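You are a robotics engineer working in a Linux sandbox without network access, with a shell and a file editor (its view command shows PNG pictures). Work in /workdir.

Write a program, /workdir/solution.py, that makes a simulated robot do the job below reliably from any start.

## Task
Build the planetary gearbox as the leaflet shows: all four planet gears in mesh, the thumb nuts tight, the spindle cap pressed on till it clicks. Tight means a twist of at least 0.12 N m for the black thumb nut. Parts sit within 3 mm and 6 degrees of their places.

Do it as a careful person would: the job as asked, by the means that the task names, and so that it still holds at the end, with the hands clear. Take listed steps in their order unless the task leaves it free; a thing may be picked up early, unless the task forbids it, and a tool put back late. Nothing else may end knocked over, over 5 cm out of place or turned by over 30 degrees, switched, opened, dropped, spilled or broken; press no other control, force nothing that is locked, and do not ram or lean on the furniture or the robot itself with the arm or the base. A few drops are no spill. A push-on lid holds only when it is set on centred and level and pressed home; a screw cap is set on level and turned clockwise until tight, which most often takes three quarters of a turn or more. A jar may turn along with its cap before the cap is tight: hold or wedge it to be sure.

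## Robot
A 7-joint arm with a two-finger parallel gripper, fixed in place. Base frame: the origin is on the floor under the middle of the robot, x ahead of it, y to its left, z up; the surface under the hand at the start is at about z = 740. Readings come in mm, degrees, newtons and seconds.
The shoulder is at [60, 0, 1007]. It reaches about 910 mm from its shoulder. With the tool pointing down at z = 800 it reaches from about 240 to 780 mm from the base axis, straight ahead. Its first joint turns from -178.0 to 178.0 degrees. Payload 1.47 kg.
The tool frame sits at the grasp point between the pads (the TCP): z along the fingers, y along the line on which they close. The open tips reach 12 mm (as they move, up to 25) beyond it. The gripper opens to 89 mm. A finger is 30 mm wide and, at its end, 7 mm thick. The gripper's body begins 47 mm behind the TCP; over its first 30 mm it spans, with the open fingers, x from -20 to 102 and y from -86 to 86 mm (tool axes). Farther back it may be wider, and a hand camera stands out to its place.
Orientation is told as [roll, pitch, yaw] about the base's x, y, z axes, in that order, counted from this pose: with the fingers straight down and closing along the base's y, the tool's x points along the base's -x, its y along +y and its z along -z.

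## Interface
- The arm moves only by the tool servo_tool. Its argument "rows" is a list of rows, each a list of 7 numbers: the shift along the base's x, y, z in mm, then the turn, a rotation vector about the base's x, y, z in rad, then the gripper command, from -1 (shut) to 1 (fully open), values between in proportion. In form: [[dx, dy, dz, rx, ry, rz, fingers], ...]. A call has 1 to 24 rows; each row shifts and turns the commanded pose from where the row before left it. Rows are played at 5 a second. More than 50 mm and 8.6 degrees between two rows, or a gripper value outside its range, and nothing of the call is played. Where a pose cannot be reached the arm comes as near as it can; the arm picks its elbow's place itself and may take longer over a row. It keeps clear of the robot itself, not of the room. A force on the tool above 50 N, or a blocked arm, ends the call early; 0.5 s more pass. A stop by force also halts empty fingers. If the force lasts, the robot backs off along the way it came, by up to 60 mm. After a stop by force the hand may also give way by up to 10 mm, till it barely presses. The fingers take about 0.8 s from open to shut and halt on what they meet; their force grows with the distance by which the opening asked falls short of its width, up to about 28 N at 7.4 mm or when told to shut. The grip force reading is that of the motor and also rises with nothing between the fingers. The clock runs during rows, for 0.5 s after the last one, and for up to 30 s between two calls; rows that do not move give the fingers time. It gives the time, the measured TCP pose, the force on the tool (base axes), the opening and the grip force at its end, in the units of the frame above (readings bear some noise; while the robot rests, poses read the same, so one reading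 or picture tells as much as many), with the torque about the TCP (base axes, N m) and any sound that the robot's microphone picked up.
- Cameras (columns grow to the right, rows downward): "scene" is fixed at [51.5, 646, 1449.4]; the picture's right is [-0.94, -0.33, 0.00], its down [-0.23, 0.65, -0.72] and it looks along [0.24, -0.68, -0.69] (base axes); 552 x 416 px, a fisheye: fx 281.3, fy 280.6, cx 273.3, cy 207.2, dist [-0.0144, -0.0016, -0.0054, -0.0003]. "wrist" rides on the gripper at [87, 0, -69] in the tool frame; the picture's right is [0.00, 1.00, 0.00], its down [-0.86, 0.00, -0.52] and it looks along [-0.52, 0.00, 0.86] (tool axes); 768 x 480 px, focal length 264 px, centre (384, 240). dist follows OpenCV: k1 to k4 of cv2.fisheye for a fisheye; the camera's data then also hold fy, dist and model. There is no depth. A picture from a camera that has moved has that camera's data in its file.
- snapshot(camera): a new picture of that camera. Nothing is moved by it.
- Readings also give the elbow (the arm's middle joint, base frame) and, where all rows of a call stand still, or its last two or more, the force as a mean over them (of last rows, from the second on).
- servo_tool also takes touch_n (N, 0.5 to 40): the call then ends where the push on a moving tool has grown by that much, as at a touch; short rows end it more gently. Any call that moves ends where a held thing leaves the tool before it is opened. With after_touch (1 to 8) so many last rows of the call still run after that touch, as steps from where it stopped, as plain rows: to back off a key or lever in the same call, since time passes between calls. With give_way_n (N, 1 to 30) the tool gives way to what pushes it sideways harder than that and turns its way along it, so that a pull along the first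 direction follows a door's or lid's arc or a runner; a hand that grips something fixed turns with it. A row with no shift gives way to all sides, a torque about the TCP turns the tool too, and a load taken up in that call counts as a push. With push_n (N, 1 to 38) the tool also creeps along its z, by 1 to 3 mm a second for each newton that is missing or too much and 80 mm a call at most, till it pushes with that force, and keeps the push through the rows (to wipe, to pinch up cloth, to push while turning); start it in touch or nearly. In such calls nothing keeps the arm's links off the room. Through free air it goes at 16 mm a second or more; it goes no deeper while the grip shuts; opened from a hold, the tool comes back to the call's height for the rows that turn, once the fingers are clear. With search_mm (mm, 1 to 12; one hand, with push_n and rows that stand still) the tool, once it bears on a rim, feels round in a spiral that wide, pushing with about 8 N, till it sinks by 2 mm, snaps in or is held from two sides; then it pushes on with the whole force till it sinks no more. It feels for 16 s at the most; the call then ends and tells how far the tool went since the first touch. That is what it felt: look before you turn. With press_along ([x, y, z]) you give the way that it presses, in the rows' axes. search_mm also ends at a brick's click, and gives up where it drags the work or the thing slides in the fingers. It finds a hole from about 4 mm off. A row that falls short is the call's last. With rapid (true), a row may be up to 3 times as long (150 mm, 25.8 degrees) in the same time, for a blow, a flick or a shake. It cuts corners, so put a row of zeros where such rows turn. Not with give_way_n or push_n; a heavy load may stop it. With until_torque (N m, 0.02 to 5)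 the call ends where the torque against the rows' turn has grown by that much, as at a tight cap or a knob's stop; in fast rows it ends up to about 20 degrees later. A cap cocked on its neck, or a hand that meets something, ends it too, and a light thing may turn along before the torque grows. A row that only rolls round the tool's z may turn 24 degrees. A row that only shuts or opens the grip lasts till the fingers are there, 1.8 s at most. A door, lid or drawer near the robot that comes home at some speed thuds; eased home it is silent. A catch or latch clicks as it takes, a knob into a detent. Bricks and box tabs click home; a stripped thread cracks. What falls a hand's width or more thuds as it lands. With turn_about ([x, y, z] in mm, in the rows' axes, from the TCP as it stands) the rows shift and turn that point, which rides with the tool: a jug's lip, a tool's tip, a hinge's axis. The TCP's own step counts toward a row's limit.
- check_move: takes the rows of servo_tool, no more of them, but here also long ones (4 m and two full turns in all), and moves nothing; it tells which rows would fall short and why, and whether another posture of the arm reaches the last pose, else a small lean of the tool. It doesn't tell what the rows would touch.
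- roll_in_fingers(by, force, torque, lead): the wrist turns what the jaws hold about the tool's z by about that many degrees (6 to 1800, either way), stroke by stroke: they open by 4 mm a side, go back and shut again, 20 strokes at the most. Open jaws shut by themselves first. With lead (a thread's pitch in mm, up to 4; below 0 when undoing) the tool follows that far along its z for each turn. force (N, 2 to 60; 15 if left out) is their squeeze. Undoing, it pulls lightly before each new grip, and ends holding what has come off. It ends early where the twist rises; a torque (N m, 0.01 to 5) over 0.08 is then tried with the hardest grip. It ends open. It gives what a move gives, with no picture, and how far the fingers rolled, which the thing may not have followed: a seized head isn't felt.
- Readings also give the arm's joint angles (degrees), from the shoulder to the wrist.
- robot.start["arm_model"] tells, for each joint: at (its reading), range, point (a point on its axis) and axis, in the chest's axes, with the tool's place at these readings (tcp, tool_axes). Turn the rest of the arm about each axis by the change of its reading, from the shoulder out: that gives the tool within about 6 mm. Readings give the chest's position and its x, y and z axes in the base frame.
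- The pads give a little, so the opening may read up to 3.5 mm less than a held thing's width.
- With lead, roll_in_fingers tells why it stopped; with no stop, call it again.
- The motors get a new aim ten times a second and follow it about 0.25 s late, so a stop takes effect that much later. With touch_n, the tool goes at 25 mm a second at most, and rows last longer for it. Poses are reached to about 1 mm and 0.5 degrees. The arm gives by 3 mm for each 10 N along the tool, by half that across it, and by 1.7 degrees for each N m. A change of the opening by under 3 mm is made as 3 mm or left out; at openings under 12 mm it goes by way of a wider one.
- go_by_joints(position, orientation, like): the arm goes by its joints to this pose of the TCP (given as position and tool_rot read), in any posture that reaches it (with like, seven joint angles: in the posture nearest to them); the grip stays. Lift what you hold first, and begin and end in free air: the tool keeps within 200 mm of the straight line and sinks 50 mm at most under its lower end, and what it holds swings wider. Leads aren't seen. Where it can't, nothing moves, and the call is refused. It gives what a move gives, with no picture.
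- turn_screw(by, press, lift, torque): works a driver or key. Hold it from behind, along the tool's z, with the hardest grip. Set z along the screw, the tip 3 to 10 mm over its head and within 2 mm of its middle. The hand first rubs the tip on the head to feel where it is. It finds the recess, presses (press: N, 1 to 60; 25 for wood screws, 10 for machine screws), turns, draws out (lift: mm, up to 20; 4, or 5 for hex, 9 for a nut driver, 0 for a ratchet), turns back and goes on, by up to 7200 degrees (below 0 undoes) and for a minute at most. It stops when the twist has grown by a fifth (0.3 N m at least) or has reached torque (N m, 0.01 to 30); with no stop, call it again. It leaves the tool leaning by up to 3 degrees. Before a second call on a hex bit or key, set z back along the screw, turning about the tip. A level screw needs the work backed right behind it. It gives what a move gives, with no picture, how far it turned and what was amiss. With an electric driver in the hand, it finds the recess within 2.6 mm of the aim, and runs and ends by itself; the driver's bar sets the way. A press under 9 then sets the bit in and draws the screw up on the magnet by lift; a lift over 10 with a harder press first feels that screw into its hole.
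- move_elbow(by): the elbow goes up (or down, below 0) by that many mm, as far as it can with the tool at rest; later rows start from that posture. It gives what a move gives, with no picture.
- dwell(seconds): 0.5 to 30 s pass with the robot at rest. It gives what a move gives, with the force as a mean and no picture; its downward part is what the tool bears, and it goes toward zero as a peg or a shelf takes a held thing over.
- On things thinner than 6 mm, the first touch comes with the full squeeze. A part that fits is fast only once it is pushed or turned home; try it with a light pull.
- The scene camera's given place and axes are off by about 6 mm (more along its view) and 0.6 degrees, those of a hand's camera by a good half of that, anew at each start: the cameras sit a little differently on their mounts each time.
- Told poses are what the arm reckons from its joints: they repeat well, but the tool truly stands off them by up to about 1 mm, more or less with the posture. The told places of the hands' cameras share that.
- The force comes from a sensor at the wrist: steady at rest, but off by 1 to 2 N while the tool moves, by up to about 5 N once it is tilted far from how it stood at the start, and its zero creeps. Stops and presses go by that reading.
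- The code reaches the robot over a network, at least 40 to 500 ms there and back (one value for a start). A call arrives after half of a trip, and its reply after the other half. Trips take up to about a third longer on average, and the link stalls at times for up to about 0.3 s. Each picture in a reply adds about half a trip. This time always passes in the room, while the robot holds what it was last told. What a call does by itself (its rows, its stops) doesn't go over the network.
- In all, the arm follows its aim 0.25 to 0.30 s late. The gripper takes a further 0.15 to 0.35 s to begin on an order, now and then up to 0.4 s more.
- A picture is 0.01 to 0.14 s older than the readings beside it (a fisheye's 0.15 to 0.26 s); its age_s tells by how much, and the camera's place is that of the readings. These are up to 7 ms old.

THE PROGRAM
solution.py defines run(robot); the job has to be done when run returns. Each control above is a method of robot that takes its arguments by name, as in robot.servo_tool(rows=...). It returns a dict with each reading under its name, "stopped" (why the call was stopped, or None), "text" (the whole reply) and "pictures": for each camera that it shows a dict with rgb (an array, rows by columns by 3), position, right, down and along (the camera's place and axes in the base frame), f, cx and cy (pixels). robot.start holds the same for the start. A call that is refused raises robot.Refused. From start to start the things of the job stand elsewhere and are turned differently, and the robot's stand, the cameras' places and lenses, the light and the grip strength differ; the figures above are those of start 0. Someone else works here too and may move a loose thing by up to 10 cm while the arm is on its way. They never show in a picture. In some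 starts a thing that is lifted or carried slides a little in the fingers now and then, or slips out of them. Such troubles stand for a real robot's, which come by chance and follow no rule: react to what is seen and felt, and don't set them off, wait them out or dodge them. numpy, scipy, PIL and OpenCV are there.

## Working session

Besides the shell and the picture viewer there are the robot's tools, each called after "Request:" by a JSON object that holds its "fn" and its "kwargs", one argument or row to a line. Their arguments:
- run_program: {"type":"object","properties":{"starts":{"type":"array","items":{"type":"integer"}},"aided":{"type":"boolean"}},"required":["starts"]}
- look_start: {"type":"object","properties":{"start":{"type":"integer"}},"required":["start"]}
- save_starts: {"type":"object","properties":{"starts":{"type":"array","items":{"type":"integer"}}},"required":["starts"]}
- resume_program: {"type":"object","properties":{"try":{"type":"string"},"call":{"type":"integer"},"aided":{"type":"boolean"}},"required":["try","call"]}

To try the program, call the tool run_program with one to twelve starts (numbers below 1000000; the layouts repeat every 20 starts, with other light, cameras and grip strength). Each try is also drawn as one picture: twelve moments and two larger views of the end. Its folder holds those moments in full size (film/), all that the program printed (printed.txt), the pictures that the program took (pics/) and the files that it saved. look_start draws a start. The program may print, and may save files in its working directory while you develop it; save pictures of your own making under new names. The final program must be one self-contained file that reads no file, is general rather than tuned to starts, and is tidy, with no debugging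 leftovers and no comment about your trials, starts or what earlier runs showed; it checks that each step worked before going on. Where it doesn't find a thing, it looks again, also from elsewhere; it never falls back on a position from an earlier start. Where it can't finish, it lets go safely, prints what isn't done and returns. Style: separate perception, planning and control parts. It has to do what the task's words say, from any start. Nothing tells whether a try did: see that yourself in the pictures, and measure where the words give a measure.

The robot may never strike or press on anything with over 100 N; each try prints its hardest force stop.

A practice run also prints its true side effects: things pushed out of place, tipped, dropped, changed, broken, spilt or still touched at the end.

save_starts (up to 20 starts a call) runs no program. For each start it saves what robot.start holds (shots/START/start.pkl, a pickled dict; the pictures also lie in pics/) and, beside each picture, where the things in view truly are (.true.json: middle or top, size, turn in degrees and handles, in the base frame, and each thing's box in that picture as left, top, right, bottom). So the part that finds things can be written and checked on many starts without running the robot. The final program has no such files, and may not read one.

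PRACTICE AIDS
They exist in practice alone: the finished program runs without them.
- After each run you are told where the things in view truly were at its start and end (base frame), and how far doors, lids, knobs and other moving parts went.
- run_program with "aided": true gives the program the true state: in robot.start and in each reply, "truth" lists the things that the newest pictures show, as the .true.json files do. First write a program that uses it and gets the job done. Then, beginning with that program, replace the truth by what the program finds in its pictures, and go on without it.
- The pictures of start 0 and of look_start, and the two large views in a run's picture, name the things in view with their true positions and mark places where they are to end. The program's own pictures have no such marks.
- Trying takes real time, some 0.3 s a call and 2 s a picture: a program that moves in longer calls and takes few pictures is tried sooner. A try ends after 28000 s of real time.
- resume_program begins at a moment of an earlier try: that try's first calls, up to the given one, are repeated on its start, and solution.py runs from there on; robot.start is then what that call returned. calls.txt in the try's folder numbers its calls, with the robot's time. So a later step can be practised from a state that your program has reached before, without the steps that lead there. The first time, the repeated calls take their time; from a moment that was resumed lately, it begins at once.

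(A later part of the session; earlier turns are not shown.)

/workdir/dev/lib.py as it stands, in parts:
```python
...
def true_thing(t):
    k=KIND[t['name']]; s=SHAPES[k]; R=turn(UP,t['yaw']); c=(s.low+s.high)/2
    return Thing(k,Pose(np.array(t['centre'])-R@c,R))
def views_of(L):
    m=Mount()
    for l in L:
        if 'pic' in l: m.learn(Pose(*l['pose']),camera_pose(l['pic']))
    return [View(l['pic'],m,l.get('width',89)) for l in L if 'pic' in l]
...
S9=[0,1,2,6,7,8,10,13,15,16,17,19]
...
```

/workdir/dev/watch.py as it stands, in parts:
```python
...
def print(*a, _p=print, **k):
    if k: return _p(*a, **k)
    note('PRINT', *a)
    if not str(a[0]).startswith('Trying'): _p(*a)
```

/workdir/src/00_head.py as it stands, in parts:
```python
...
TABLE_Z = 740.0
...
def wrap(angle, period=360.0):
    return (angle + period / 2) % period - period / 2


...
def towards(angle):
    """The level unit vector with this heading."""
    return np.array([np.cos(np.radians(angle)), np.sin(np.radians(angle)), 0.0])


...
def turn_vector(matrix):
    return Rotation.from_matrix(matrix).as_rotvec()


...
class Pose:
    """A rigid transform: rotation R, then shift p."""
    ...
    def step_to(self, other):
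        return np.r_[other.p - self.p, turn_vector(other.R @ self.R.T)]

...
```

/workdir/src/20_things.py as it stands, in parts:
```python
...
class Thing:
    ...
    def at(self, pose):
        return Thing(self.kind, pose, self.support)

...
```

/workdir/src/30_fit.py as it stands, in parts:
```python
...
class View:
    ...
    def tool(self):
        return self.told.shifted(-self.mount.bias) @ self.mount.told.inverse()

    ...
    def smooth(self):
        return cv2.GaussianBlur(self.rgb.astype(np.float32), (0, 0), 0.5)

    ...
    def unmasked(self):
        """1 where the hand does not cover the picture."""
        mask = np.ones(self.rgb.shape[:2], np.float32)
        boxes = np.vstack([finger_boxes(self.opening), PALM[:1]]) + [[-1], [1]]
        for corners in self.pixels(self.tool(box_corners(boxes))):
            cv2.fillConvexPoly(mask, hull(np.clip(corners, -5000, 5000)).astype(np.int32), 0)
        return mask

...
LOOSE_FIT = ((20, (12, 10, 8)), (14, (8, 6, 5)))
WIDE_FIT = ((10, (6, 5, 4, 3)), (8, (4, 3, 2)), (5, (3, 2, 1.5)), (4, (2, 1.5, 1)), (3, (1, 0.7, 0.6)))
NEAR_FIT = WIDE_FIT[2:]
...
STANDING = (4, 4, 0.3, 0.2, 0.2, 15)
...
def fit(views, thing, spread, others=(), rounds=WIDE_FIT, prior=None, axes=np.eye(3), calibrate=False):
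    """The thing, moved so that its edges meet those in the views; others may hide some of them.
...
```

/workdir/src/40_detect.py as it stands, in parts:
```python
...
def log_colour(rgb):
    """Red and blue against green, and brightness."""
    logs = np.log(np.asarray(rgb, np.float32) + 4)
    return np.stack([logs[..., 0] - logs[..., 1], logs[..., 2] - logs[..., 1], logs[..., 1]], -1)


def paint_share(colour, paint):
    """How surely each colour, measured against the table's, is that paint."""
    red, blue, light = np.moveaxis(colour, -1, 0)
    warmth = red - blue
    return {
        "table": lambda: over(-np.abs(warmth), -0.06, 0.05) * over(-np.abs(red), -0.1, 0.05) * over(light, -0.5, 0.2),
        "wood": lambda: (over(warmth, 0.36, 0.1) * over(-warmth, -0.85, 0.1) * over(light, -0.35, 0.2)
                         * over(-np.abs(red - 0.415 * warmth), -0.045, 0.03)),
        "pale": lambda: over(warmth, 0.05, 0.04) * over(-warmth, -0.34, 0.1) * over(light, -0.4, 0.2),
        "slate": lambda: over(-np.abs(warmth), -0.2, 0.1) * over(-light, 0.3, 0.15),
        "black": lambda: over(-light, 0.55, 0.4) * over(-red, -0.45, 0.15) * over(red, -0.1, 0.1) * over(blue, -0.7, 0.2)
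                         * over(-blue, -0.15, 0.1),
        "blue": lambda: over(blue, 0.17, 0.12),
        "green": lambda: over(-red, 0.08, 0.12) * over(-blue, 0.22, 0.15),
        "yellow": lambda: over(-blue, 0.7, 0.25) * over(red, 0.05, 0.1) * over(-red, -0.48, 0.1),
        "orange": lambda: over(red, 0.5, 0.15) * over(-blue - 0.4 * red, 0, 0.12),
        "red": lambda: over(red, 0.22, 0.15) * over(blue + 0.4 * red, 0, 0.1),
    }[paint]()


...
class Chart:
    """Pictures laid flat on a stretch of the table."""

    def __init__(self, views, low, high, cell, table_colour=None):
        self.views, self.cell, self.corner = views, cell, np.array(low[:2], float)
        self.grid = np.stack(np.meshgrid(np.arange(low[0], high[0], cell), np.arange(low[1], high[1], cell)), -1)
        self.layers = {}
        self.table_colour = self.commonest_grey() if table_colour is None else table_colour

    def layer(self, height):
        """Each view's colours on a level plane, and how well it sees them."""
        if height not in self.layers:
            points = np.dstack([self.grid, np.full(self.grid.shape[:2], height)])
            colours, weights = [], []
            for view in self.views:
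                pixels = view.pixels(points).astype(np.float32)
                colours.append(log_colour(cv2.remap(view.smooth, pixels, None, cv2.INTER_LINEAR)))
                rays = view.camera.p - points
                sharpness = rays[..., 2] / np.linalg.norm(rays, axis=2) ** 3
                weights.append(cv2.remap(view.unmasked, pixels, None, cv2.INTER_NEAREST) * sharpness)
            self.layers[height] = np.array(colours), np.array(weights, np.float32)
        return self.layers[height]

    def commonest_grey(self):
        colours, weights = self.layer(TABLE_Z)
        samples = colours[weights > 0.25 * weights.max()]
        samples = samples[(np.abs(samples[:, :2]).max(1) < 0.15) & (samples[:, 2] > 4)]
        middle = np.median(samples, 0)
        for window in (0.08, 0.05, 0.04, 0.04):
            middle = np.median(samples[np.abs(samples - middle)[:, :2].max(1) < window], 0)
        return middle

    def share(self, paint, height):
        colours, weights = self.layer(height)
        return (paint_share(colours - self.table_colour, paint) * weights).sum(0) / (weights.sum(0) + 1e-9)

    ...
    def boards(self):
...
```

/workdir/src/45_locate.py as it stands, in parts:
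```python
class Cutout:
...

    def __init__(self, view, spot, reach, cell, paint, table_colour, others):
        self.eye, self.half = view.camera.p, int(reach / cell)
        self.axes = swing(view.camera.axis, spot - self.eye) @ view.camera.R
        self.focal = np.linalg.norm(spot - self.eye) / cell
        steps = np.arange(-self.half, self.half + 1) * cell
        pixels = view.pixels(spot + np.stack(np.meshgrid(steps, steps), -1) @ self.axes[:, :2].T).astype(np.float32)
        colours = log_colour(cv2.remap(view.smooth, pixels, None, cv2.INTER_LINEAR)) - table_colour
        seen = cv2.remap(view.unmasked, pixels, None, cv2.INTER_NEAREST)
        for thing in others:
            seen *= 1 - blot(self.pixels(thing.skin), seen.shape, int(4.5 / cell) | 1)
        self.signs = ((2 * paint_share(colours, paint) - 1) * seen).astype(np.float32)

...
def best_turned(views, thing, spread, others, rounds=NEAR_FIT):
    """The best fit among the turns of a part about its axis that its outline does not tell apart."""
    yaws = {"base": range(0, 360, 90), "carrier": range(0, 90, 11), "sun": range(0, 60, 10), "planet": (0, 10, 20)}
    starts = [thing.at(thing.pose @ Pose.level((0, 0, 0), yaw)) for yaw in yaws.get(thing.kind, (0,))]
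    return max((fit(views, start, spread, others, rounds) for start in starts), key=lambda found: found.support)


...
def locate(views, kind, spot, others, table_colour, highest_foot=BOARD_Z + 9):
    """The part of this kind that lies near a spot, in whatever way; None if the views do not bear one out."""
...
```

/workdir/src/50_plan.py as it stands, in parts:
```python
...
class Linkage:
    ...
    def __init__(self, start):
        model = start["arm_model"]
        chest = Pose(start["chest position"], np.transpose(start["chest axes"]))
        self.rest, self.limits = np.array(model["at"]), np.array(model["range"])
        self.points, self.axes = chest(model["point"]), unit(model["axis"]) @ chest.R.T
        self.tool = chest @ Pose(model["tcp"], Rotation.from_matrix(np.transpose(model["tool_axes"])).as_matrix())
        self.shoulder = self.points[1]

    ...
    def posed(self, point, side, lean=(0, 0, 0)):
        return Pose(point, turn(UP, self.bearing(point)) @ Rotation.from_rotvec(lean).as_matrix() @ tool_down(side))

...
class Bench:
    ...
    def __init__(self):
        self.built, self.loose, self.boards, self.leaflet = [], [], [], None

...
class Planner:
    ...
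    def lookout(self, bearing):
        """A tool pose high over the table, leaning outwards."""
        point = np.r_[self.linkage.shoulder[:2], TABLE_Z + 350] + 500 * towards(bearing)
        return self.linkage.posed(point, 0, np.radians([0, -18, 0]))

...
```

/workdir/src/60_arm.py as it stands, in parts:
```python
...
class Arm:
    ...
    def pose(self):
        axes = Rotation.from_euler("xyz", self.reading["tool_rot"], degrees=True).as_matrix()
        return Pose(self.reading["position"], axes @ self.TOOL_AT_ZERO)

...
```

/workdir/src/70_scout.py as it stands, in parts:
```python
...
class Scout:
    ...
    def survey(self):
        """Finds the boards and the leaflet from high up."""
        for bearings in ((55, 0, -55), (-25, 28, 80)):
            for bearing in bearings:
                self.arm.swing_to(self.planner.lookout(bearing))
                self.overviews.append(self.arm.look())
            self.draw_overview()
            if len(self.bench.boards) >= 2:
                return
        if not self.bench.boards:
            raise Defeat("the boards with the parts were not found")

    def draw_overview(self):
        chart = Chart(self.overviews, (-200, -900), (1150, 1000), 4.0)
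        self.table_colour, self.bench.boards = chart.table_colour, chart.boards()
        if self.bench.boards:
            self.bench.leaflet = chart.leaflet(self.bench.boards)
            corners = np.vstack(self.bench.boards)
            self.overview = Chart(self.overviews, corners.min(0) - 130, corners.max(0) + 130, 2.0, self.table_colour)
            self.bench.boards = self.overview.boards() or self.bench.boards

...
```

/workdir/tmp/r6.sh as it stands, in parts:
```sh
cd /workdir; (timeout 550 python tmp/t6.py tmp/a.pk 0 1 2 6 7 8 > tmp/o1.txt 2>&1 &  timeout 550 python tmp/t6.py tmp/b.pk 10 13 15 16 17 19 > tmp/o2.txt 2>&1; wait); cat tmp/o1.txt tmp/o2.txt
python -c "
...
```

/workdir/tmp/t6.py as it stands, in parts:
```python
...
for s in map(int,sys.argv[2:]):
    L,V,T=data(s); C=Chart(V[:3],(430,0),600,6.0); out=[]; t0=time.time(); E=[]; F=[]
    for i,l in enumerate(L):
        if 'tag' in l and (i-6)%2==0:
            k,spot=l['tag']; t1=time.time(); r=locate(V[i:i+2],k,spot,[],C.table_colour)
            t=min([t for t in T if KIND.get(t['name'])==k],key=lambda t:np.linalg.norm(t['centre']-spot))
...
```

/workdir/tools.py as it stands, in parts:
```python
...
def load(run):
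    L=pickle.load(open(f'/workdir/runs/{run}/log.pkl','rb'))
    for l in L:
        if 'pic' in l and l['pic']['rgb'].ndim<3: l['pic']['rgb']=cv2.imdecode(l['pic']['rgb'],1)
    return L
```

View /workdir/tmp/a.png

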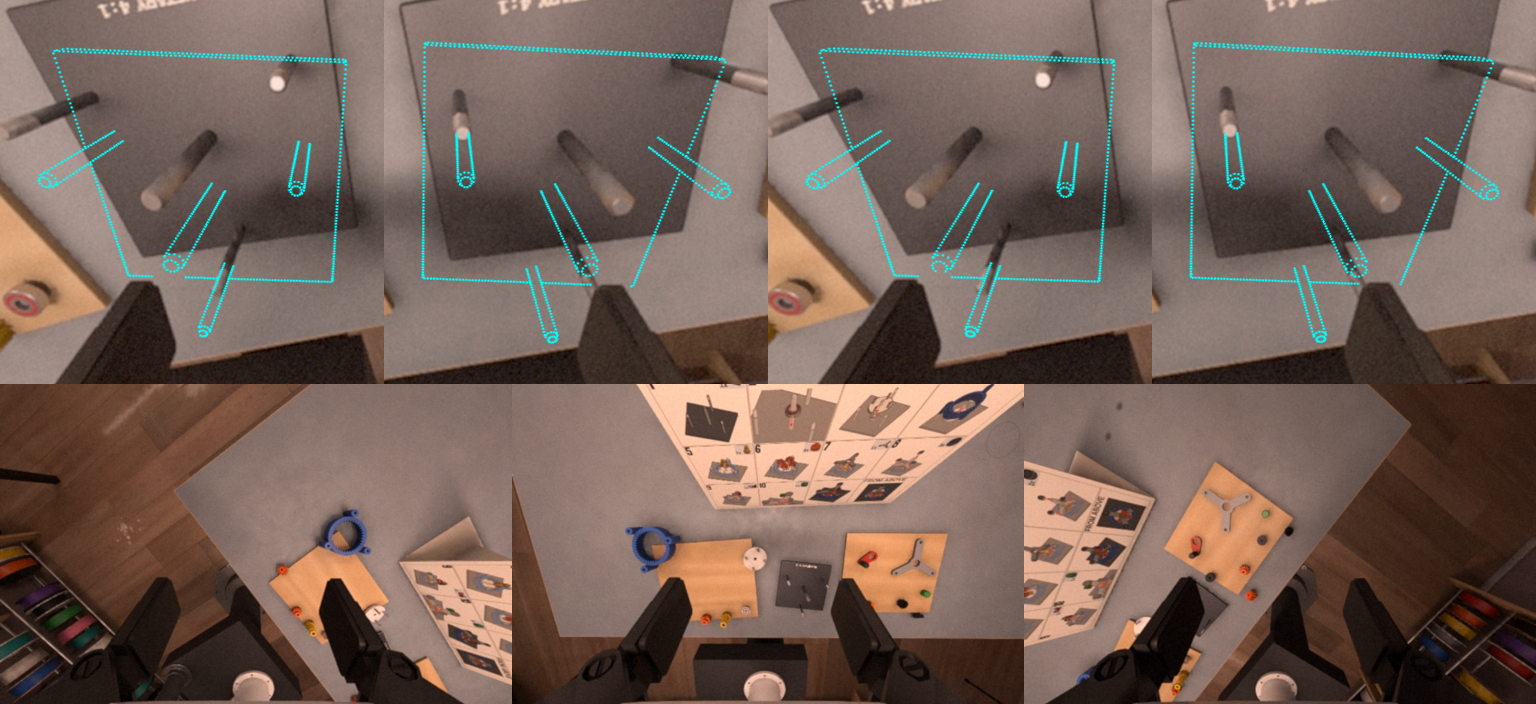

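```bash
cd /workdir; python - <<'EOF'
s=open('src/40_detect.py').read()
s=s.replace('''def paint_share(colour, paint):''','''def table_tint(views):
    """Red and blue of the table, which is the least warm of the large areas in views from high up."""
    samples = np.vstack([log_colour(view.smooth[::4, ::4])[view.unmasked[::4, ::4] > 0] for view in views])
    samples = samples[samples[:, 2] > np.percentile(samples[:, 2], 55), :2]
    warmth = samples[:, 0] - samples[:, 1]
    tint = np.median(samples[warmth < np.percentile(warmth, 30)], 0)
    for window in (0.06, 0.05, 0.04, 0.04):
        tint = np.median(samples[np.abs(samples - tint).max(1) < window], 0)
    return tint


def colours_at(view, pixels, tint):
    """The colours at some pixels against the table's, whose brightness changes with each picture's exposure."""
    samples = log_colour(view.smooth[::6, ::6])[view.unmasked[::6, ::6] > 0]
    grey = samples[np.abs(samples[:, :2] - tint).max(1) < 0.045, 2]
    light = np.percentile(grey, 75) if len(grey) > 0.08 * len(samples) else np.median(samples[:, 2]) - 0.2
    return log_colour(cv2.remap(view.smooth, pixels, None, cv2.INTER_LINEAR)) - np.r_[tint, light].astype(np.float32)


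def paint_share(colour, paint):''')
s=s.replace('''    def __init__(self, views, low, high, cell, table_colour=None):
        self.views, self.cell, self.corner = views, cell, np.array(low[:2], float)''','''    def __init__(self, views, low, high, cell, tint):
        self.views, self.cell, self.corner, self.tint = views, cell, np.array(low[:2], float), tint''')
s=s.replace('''        self.table_colour = self.commonest_grey() if table_colour is None else table_colour
''','')
s=s.replace("colours.append(log_colour(cv2.remap(view.smooth, pixels, None, cv2.INTER_LINEAR)))","colours.append(colours_at(view, pixels, self.tint))")
i=s.index("    def commonest_grey(self):"); j=s.index("    def share(self")
s=s[:i]+s[j:]
s=s.replace("colours - self.table_colour","colours")
open('src/40_detect.py','w').write(s)
s=open('src/45_locate.py').read()
s=s.replace("        colours = log_colour(cv2.remap(view.smooth, pixels, None, cv2.INTER_LINEAR)) - table_colour\n","")
s=s.replace("paint_share(colours, paint)","paint_share(colours_at(view, pixels, tint), paint)").replace("table_colour","tint")
open('src/45_locate.py','w').write(s)
s=open('src/70_scout.py').read()
s=s.replace('''        chart = Chart(self.overviews, (-200, -900), (1150, 1000), 4.0)
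        self.table_colour, self.bench.boards = chart.table_colour, chart.boards()''','''        self.tint = table_tint(self.overviews)
        chart = Chart(self.overviews, (-200, -900), (1150, 1000), 4.0, self.tint)
        self.bench.boards = chart.boards()''').replace("table_colour","tint").replace("((55, 0, -55), (-25, 28, 80))","((60, 20, -20, -60), (-40, 0, 40, 80))")
open('src/70_scout.py','w').write(s)
s=open('src/50_plan.py').read()
s=s.replace("+ 500 * towards(bearing)\n        return self.linkage.posed(point, 0, np.radians([0, -18, 0]))","+ 480 * towards(bearing)\n        return self.linkage.posed(point, 0, np.radians([0, -12, 0]))")
open('src/50_plan.py','w').write(s)
s=open('tmp/t6.py').read().replace("C=Chart(V[:3],(430,0),600,6.0)","tint=table_tint(V[:3])").replace("C.table_colour","tint")
open('tmp/t6.py','w').write(s)
EOF
cat > tmp/t9.py <<'EOF'
exec(open('/workdir/dev/lib.py').read())
def test(V,pair,b,tag):
    tint=table_tint(V[:3]); r=locate(pair,'base',b.middle+[5,-5,0],[],tint)
    print(tag,tint,round(r.support,2),b.pose.step_to(r.pose)[:3],round(wrap(r.pose.yaw-b.pose.yaw),1),round(r.pose.tilt,1),end=' | ')
    return r
L=load('011_start27'); V=views_of(L); b=true_thing([t for l in L for t in l['truth'] if t['name']=='gearbox base'][0]); test(V,V[3:5],b,27); print()
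for s in S9:
    L=load(f'009_start{s}'); V=views_of(L); b=true_thing([t for l in L for t in l['truth'] if t['name']=='gearbox base'][0])
    W=sorted(V[6:],key=lambda v:np.linalg.norm(v.tool.p-b.middle))[:2]
    base=test(V,[V[4],W[0]],b,s); views=V[3:6]+W
    base = base.at(Pose.level([*base.pose.p[:2], TABLE_Z], base.pose.yaw))
    for rounds in (LOOSE_FIT, WIDE_FIT, NEAR_FIT):
        level = Pose.level([*base.pose.p[:2], TABLE_Z], base.pose.yaw)
        base = fit(views, base, STANDING, rounds=rounds, prior=level, calibrate=True)
    base=best_turned(views,base,STANDING,()); m=V[0].mount
    print(round(base.support,2),b.pose.step_to(base.pose)[:3],round(wrap(base.pose.yaw-b.pose.yaw),1),m.error.p,np.degrees(turn_vector(m.error.R)))
EOF
python tmp/t9.py; bash tmp/r6.sh
```

```text
27 [ 0.17 -0.07] 0.18 [-16.46   4.36   1.36] 0.2 0.2 | 
0 [-0.02 -0.  ] 0.69 [-2.62  3.3   1.22] 0.3 0.3 | 0.73 [-0.55  0.02  0.06] 0.2 [3.41 0.49 3.05] [0.08 0.17 0.17]
1 [-0.02  0.01] 0.74 [-2.63 -1.97 -0.18] 0.1 0.2 | 0.79 [-0.83 -0.27 -0.04] -0.1 [ 0.   -2.22 -1.28] [-0.06 -0.17 -0.05]
2 [-0.02  0.03] 0.68 [ 4.98  1.74 -1.55] 0.3 0.6 | 0.74 [ 0.6  -0.38  0.01] 0.0 [-2.78  2.93  2.85] [-0.12  0.2   0.33]
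6 [-0.01 -0.01] 0.75 [-0.26  2.01  2.36] 0.1 0.2 | 0.72 [-0.35  0.49  0.03] -0.1 [1.15 0.06 3.04] [ 0.14 -0.06  0.22]
7 [-0.03  0.01] 0.29 [-9.14 -3.3  -0.3 ] 7.0 0.3 | 0.75 [ 0.16 -0.53 -0.06] 0.1 [ 0.19 -3.18 -0.81] [-0.2  -0.19  0.41]
8 [-0.    0.02] 0.46 [-1.55  2.02  3.17] 0.2 0.4 | 0.69 [-0.41  0.64  0.14] -0.0 [ 0.41 -3.72  5.63] [-0.27  0.18 -0.37]
10 [-0.03 -0.01] 0.76 [ 1.9  -3.22  0.79] 0.6 0.6 | 0.74 [ 0.02 -0.62  0.  ] 0.4 [-1.67  0.35  1.92] [ 0.06 -0.43 -0.04]
13 [ 0.02 -0.05] 0.23 [-6.63 -9.62  0.28] -0.1 0.6 | 0.69 [ 0.29 -0.18  0.03] 0.1 [-0.02 -1.78  1.06] [-0.11 -0.28 -0.12]
15 [-0.01 -0.01] 0.58 [-1.58  1.2  -6.05] 0.1 0.3 | 0.67 [-0.11 -0.92 -0.07] 0.5 [ 1.87  3.67 -2.47] [ 0.06  0.33 -0.17]
16 [-0.05  0.05] 0.33 [-7.81 -8.09 -5.18] -0.1 1.2 | 0.71 [ 0.18 -0.1  -0.02] -0.1 [-0.66 -3.41 -5.46] [-0.01 -0.29 -0.27]
17 [-0.02  0.02] 0.7 [-2.6   1.75  1.6 ] -0.1 0.3 | 0.72 [-0.06  0.01  0.09] -0.3 [ 1.91 -1.76  2.83] [-0.14  0.24  0.27]
19 [ 0.02 -0.  ] 0.75 [ 5.37 -0.11  4.51] -0.6 0.4 | 0.76 [-0.33  0.29  0.04] -0.2 [-3.29  1.32  6.33] [-0.05  0.06 -0.36]
0 11 [-0.58 -0.19 -0.6 ] 
1 10 [-0.38 -0.22 -0.07] 
2 12 [ 0.22 -0.64 -0.43] 
6 12 [ 0.    0.71 -0.16] 
7 11 [ 0.41  0.1  -0.08] 
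8 11 [-0.44  0.14 -0.25] 
10 10 [ 0.21 -0.8  -0.1 ] 
13 14 [-0.12  0.14 -0.33] 
15 14 [-0.27 -0.28 -0.6 ] 
16 10 [ 0.17 -0.02 -0.24] 
17 12 [-0.46 -0.08 -0.7 ] 
19 12 [ 0.02  0.09 -0.05] 
```

```bash
cd /workdir && ls && wc -l src/*.py && cat src/00_head.py src/10_solids.py src/15_parts.py
```

```text
build.py
dev
pics
runs
shots
solution.py
src
start0
tmp
tools.py
  111 src/00_head.py
  181 src/10_solids.py
   39 src/15_parts.py
   72 src/20_things.py
  159 src/30_fit.py
  173 src/40_detect.py
   99 src/45_locate.py
  396 src/50_plan.py
  129 src/60_arm.py
  151 src/70_scout.py
  352 src/80_job.py
 1862 total
"""Builds the planetary gearbox of the leaflet with one arm and its wrist camera.

The file has five parts: geometry and models of the parts, perception, planning,
control of the arm, and the job itself.  Lengths are in mm, angles in degrees.
"""
from functools import cached_property

import cv2
import numpy as np
from scipy import ndimage
from scipy.spatial.transform import Rotation

cv2.setNumThreads(1)

UP = np.array([0.0, 0.0, 1.0])
TABLE_Z = 740.0
BOARD_Z = TABLE_Z + 9.0


# =============================================================================
# Geometry
# =============================================================================

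def unit(v):
    v = np.asarray(v, float)
    return v / np.maximum(np.linalg.norm(v, axis=-1, keepdims=True), 1e-9)


def wrap(angle, period=360.0):
    return (angle + period / 2) % period - period / 2


def heading(v):
    return np.degrees(np.arctan2(v[1], v[0]))


def towards(angle):
    """The level unit vector with this heading."""
    return np.array([np.cos(np.radians(angle)), np.sin(np.radians(angle)), 0.0])


def turn(axis, angle):
    return Rotation.from_rotvec(unit(axis) * np.radians(angle)).as_matrix()


def turn_vector(matrix):
    return Rotation.from_matrix(matrix).as_rotvec()


def angle_between(a, b):
    return np.degrees(np.arccos(np.clip(unit(a) @ unit(b), -1, 1)))


def swing(a, b):
    """The smallest rotation that takes direction a to direction b."""
    axis = np.cross(a, b)
    if np.linalg.norm(axis) < 1e-9:
        axis = np.cross(a, [0.6, 0.8, 0.0] if abs(a[2]) > 0.5 else UP)
    return turn(axis, angle_between(a, b))


class Pose:
    """A rigid transform: rotation R, then shift p."""

    def __init__(self, p=(0, 0, 0), R=None):
        self.p = np.array(p, float)
        self.R = np.eye(3) if R is None else np.array(R, float)

    @staticmethod
    def level(p, yaw=0.0):
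        return Pose(p, turn(UP, yaw))

    def __matmul__(self, other):
        return Pose(self.R @ other.p + self.p, self.R @ other.R)

    def __call__(self, points):
        return np.asarray(points, float) @ self.R.T + self.p

    def inverse(self):
        return Pose(-self.R.T @ self.p, self.R.T)

    def shifted(self, shift):
        return Pose(self.p + shift, self.R)

    def turned(self, rotation, about=None):
        about = self.p if about is None else about
        return Pose(about + rotation @ (self.p - about), rotation @ self.R)

    def nudged(self, step):
        """This pose after a step of three shifts and a rotation vector."""
        return Pose(self.p + step[:3], Rotation.from_rotvec(step[3:]).as_matrix() @ self.R)

    def step_to(self, other):
        return np.r_[other.p - self.p, turn_vector(other.R @ self.R.T)]

    def gap_to(self, other):
        step = self.step_to(other)
        return np.linalg.norm(step[:3]), np.degrees(np.linalg.norm(step[3:]))

    @property
    def axis(self):
        return self.R[:, 2]

    @property
    def tilt(self):
        return angle_between(self.axis, UP)

    @property
    def yaw(self):
        return heading((swing(self.axis, UP) @ self.R)[:, 0])


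def circle(radius, centre=(0, 0), count=48):
    angles = np.arange(count) * 2 * np.pi / count
    return np.array(centre, float)[:2] + radius * np.c_[np.cos(angles), np.sin(angles)]


def rectangle(width, depth):
    return np.array([[1, -1], [1, 1], [-1, 1], [-1, -1]]) * [width / 2, depth / 2]


def toothed(count, flank, phase=0.0):
    """Outline with `count` teeth; `flank` lists (radius, half width) from root to tip."""
    radii, halves = np.array(flank, float).T
    offsets = np.arcsin(halves / radii)
    angles = np.radians(phase + np.arange(count) * 360 / count)[:, None] + np.r_[-offsets, offsets[::-1]]
    radii = np.r_[radii, radii[::-1]]
    return np.stack([radii * np.cos(angles), radii * np.sin(angles)], -1).reshape(-1, 2)


def outside(polygon, points):
    """How far each point lies outside a convex polygon (negative inside)."""
    normals = unit(np.roll(polygon, -1, 0) - polygon)[:, ::-1] * [1, -1]
    normals *= np.sign(np.sum(normals * (polygon - polygon.mean(0)), 1, keepdims=True))
    return np.max(np.sum((np.asarray(points)[..., None, :2] - polygon) * normals, -1), -1)


def outline_depth(outline, points):
    """How far each 2D point lies inside a polygon (negative outside)."""
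    low = outline.min(0) - 3
    size = np.ceil((outline.max(0) + 3 - low) * 8).astype(int)
    mask = np.zeros(size[::-1], np.uint8)
    cv2.fillPoly(mask, [np.round((outline - low) * 8 * 16).astype(np.int32)], 1, shift=4)
    depth = (cv2.distanceTransform(mask, cv2.DIST_L2, 5) - cv2.distanceTransform(1 - mask, cv2.DIST_L2, 5)) / 8
    cells = (points - low) * 8
    return ndimage.map_coordinates(depth, [cells[:, 1], cells[:, 0]], order=1, mode="nearest") - 0.06


def outline_edges(outline, z, spacing):
    """Evenly spread points and tangents along a closed outline at height z."""
    sides = np.roll(outline, -1, 0) - outline
    ends = np.cumsum(np.linalg.norm(sides, axis=1))
    count = max(12, int(ends[-1] / spacing))
    along = (np.arange(count) + 0.5) * ends[-1] / count
    side = np.searchsorted(ends, along)
    tangents = unit(sides[side])
    points = outline[side] + sides[side] - tangents * (ends[side] - along)[:, None]
    return np.c_[points, np.full(count, z)], np.c_[tangents, np.zeros(count)]


class Prism:
    """A polygon drawn out along z; only a ribbed one shows more than its upper rim clearly."""

    def __init__(self, outline, z0, z1, ribbed=True):
        self.outline, self.z0, self.z1, self.ribbed = np.array(outline, float), z0, z1, ribbed
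        self.corners = np.vstack([np.c_[self.outline, np.full(len(self.outline), z)] for z in (z0, z1)])

    def depth(self, xy, z):
        return np.minimum(outline_depth(self.outline, xy)[:, None], np.minimum(z - self.z0, self.z1 - z))

    def edges(self, spacing):
        found = [outline_edges(self.outline, z, spacing) for z in (self.z0, self.z1)]
        if not self.ribbed:
            return found[1:]
        sides = unit(np.roll(self.outline, -1, 0) - self.outline)
        sharp = self.outline[np.sum(sides * np.roll(sides, 1, 0), 1) < 0.7]
        heights = np.arange(self.z0 + spacing, self.z1 - spacing / 2, 2 * spacing)
        points = np.array([[*corner, z] for corner in sharp for z in heights]).reshape(-1, 3)
        return found + [(points, np.tile(UP, (len(points), 1)))]

    def limbs(self, eye, spacing):
        return []


class Round:
    """A body of revolution; `profile` lists (radius, z) from bottom to top."""

    def __init__(self, profile, centre=(0, 0)):
        self.radii, self.heights = np.array(profile, float).T
        self.centre = np.array(centre, float)[:2]
        self.corners = np.vstack([np.c_[circle(r, self.centre, 24), np.full(24, z)] for r, z in profile])

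    def depth(self, xy, z):
        radial = np.interp(z, self.heights, self.radii) - np.linalg.norm(xy - self.centre, axis=1)[:, None]
        return np.minimum(radial, np.minimum(z - self.heights[0], self.heights[-1] - z))

    def edges(self, spacing):
        return [outline_edges(circle(r, self.centre, 96), z, spacing) for r, z in zip(self.radii, self.heights)]

    def limbs(self, eye, spacing):
        """The lines along which the straight wall turns away from an eye."""
        offset = eye[:2] - self.centre
        found = []
        for r, r1, z0, z1 in zip(self.radii, self.radii[1:], self.heights, self.heights[1:]):
            if r == r1 and np.linalg.norm(offset) > 1.5 * r:
                half = np.degrees(np.arccos(r / np.linalg.norm(offset)))
                points = np.array([[*(self.centre + r * towards(heading(offset) + side)[:2]), z]
                                   for side in (-half, half) for z in np.arange(z0 + spacing / 2, z1, spacing)])
                found.append((points.reshape(-1, 3), np.tile(UP, (len(points), 1))))
        return found


def rod(radius, z0, z1, centre=(0, 0), tip=None):
    """A cylinder; tip = (radius, length) tapers its upper end."""
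    top = [(radius, z1)] if tip is None else [(radius, z1 - tip[1]), (tip[0], z1)]
    return Round([(radius, z0)] + top, centre)


class Shape:
    """Solids less holes, with the edges that a camera can see on them; marks add edges of colour."""

    CELL = 0.5

    def __init__(self, solids, holes=(), spacing=1.0, marks=()):
        self.solids, self.holes, self.spacing, self.marks = list(solids), list(holes), spacing, list(marks)
        self.corners = np.vstack([solid.corners for solid in self.solids])
        self.low, self.high = self.corners.min(0), self.corners.max(0)
        self.height = self.high[2]
        self.radius = np.linalg.norm(self.corners[:, :2], axis=1).max()

    @cached_property
    def depths(self):
        """Depth under the surface on a grid, in tenths of a mm."""
        x, y, z = (np.arange(a - 1, b + 1.4, self.CELL, dtype=np.float32) for a, b in zip(self.low, self.high))
        grid = np.full((len(x), len(y), len(z)), -20, np.int8)
        for sign, pieces in ((1, self.solids), (-1, self.holes)):
            for piece in pieces:
                low, high = piece.corners.min(0) - 1.5, piece.corners.max(0) + 1.5
                box = tuple(slice(*np.searchsorted(v, [a, b])) for v, a, b in zip((x, y, z), low, high))
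                xy = np.stack(np.meshgrid(x[box[0]], y[box[1]], indexing="ij"), -1)
                depth = piece.depth(xy.reshape(-1, 2), z[box[2]] if sign > 0 else piece.corners[:, 2].mean(keepdims=True))
                depth = np.clip(depth * 10, -20, 20).round().astype(np.int8)
                depth = depth.reshape(*xy.shape[:2], -1)
                grid[box] = np.maximum(grid[box], depth) if sign > 0 else np.minimum(grid[box], -depth)
        return grid

    @cached_property
    def skin(self):
        """Points spread over the surface, about 2.5 mm apart."""
        points = np.argwhere((self.depths >= -1) & (self.depths <= 4)) * self.CELL + self.low - 1
        points = points[np.argsort(-np.linalg.norm(points - [0, 0, self.height / 2], axis=1))]
        return points[np.unique((points // 2.5).astype(int) @ [1, 1000, 1000000], return_index=True)[1]]

    def depth_at(self, points):
        cells = (points.reshape(-1, 3) - (self.low - 1)) / self.CELL
        depth = ndimage.map_coordinates(self.depths, cells.T, np.float32, order=1, cval=-20)
        return depth.reshape(points.shape[:-1]) / 10

    @cached_property
    def creases(self):
        """Points and tangents of the sharp edges, without those buried in a solid or in a flat face."""
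        found = [edge for piece in self.solids + self.holes for edge in piece.edges(self.spacing)]
        points, tangents = (np.vstack(column) for column in zip(*found))
        across = unit(np.cross(tangents, UP) + np.cross(tangents, [1e-3, 0, 0]))
        ring = circle(0.9, count=24)
        probes = (points[:, None] + ring[:, :1] * across[:, None] + ring[:, 1:] * np.cross(tangents, across)[:, None])
        filled = (self.depth_at(probes) > -0.02).mean(1)
        keep = (np.abs(self.depth_at(points)) < 0.35) & (filled > 0.04) & (filled < 0.9) & (np.abs(filled - 0.52) > 0.06)
        marked = [edge for mark in self.marks for edge in mark.edges(self.spacing)]
        return tuple(np.vstack(column) for column in zip((points[keep], tangents[keep]), *marked))

    def edges(self, eye):
        limbs = [limb for solid in self.solids for limb in solid.limbs(eye, self.spacing)]
        return (np.vstack(column) for column in zip(self.creases, *limbs))

    def hides(self, points, eye, margin=0.2):
        """Whether the way from each point to the eye leads through this shape."""
        rays = unit(eye - points)
        with np.errstate(divide="ignore", invalid="ignore"):
            bounds = np.stack([(self.low - margin - points) / rays, (self.high + margin - points) / rays])
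        near = np.maximum(np.nanmax(bounds.min(0), 1), 0)
        far = np.nanmin(bounds.max(0), 1)
        hidden = np.zeros(len(points), bool)
        crossing = np.flatnonzero(far > near)
        if len(crossing):
            lengths = (far - near)[crossing]
            steps = near[crossing, None] + lengths[:, None] * np.linspace(0, 1, int(lengths.max() / 0.8) + 2)
            cells = (points[crossing, None] + steps[..., None] * rays[crossing, None] - (self.low - 1)) / self.CELL
            cells = np.clip(cells + 0.5, 0, np.array(self.depths.shape) - 1).astype(np.intp)
            hidden[crossing] = (self.depths[cells[..., 0], cells[..., 1], cells[..., 2]] > 10 * margin).any(1)
        return hidden


# =============================================================================
# The parts, each with its origin in the middle of its underside
# =============================================================================

STUDS = [54.5 * towards(a) for a in (90, 210, 330)]
PINS = [24.0 * towards(a) for a in (0, 90, 180, 270)]
GEAR = toothed(12, [(9.6, 1.35), (11.3, 1.5), (12.7, 1.15), (14.0, 0.4)])
RING_BORE = toothed(36, [(34.9, 2.6), (36.7, 1.55), (38.7, 0.65)], phase=5)


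def bracket_arm(stud):
    along, across = unit(stud[:2]), unit([-stud[1], stud[0]])
    end = [stud[:2] + 9.6 * (np.sin(a) * along - np.cos(a) * across) for a in np.linspace(0, np.pi, 13)]
    return np.array([-9.6 * across, *end, 9.6 * across])


def hull(*outlines):
    return cv2.convexHull(np.vstack(outlines).astype(np.float32))[:, 0].astype(float)


SHAPES = {
    "base": Shape([Prism(rectangle(132, 132), 0, 9), rod(4, 8, 76, tip=(2.8, 2.5))]
                  + [rod(2.9, 8, 62.4, stud, tip=(2.05, 2)) for stud in STUDS], spacing=2.0),
    "bearing": Shape([rod(10.8, 0, 7)], [rod(4.1, 0, 7)], spacing=0.8, marks=[rod(6.3, 0, 7), rod(9, 0, 7)]),
    "carrier": Shape([rod(30, 0, 6)] + [rod(3, 5, 24.2, pin, tip=(1.9, 2.2)) for pin in PINS], [rod(4.2, 0, 6)]),
    "ring": Shape([rod(46.5, 0, 26.8)] + [rod(8.5, 0, 38.6, stud) for stud in STUDS],
                  [Prism(RING_BORE, 0, 26.8, ribbed=False)] + [rod(3.3, 0, 38.6, stud) for stud in STUDS], spacing=1.5),
    "sun": Shape([Prism(GEAR, 0, 14), rod(9, 13, 33.8), Prism(circle(8.35, count=6), 33, 42)], [rod(4.4, 0, 42)],
                 spacing=0.8),
    "planet": Shape([Prism(GEAR, 0, 13.7), rod(6.9, 13, 22.7)], [rod(3.2, 0, 22.7)], spacing=0.8),
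    "bracket": Shape([rod(17, 0, 7.5)] + [Prism(bracket_arm(stud), 0, 7.5) for stud in STUDS],
                     [rod(9.7, 0, 7.5)] + [rod(3.6, 0, 7.5, stud) for stud in STUDS], spacing=1.5),
    "nut": Shape([rod(6.5, 0, 6), rod(12.15, 5.5, 14)], [rod(3.35, 0, 14)], spacing=0.8),
    "crank": Shape([Prism(hull(circle(13), circle(8, (30, 0))), 0, 8), rod(7.5, 7, 32, (30, 0), tip=(6, 2))],
                   [Prism(circle(8.9, count=6), 0, 8)]),
    "cap": Shape([rod(8.95, 0, 15, tip=(7.1, 2.3))], [rod(4, 0, 9)], spacing=0.8),
}
```

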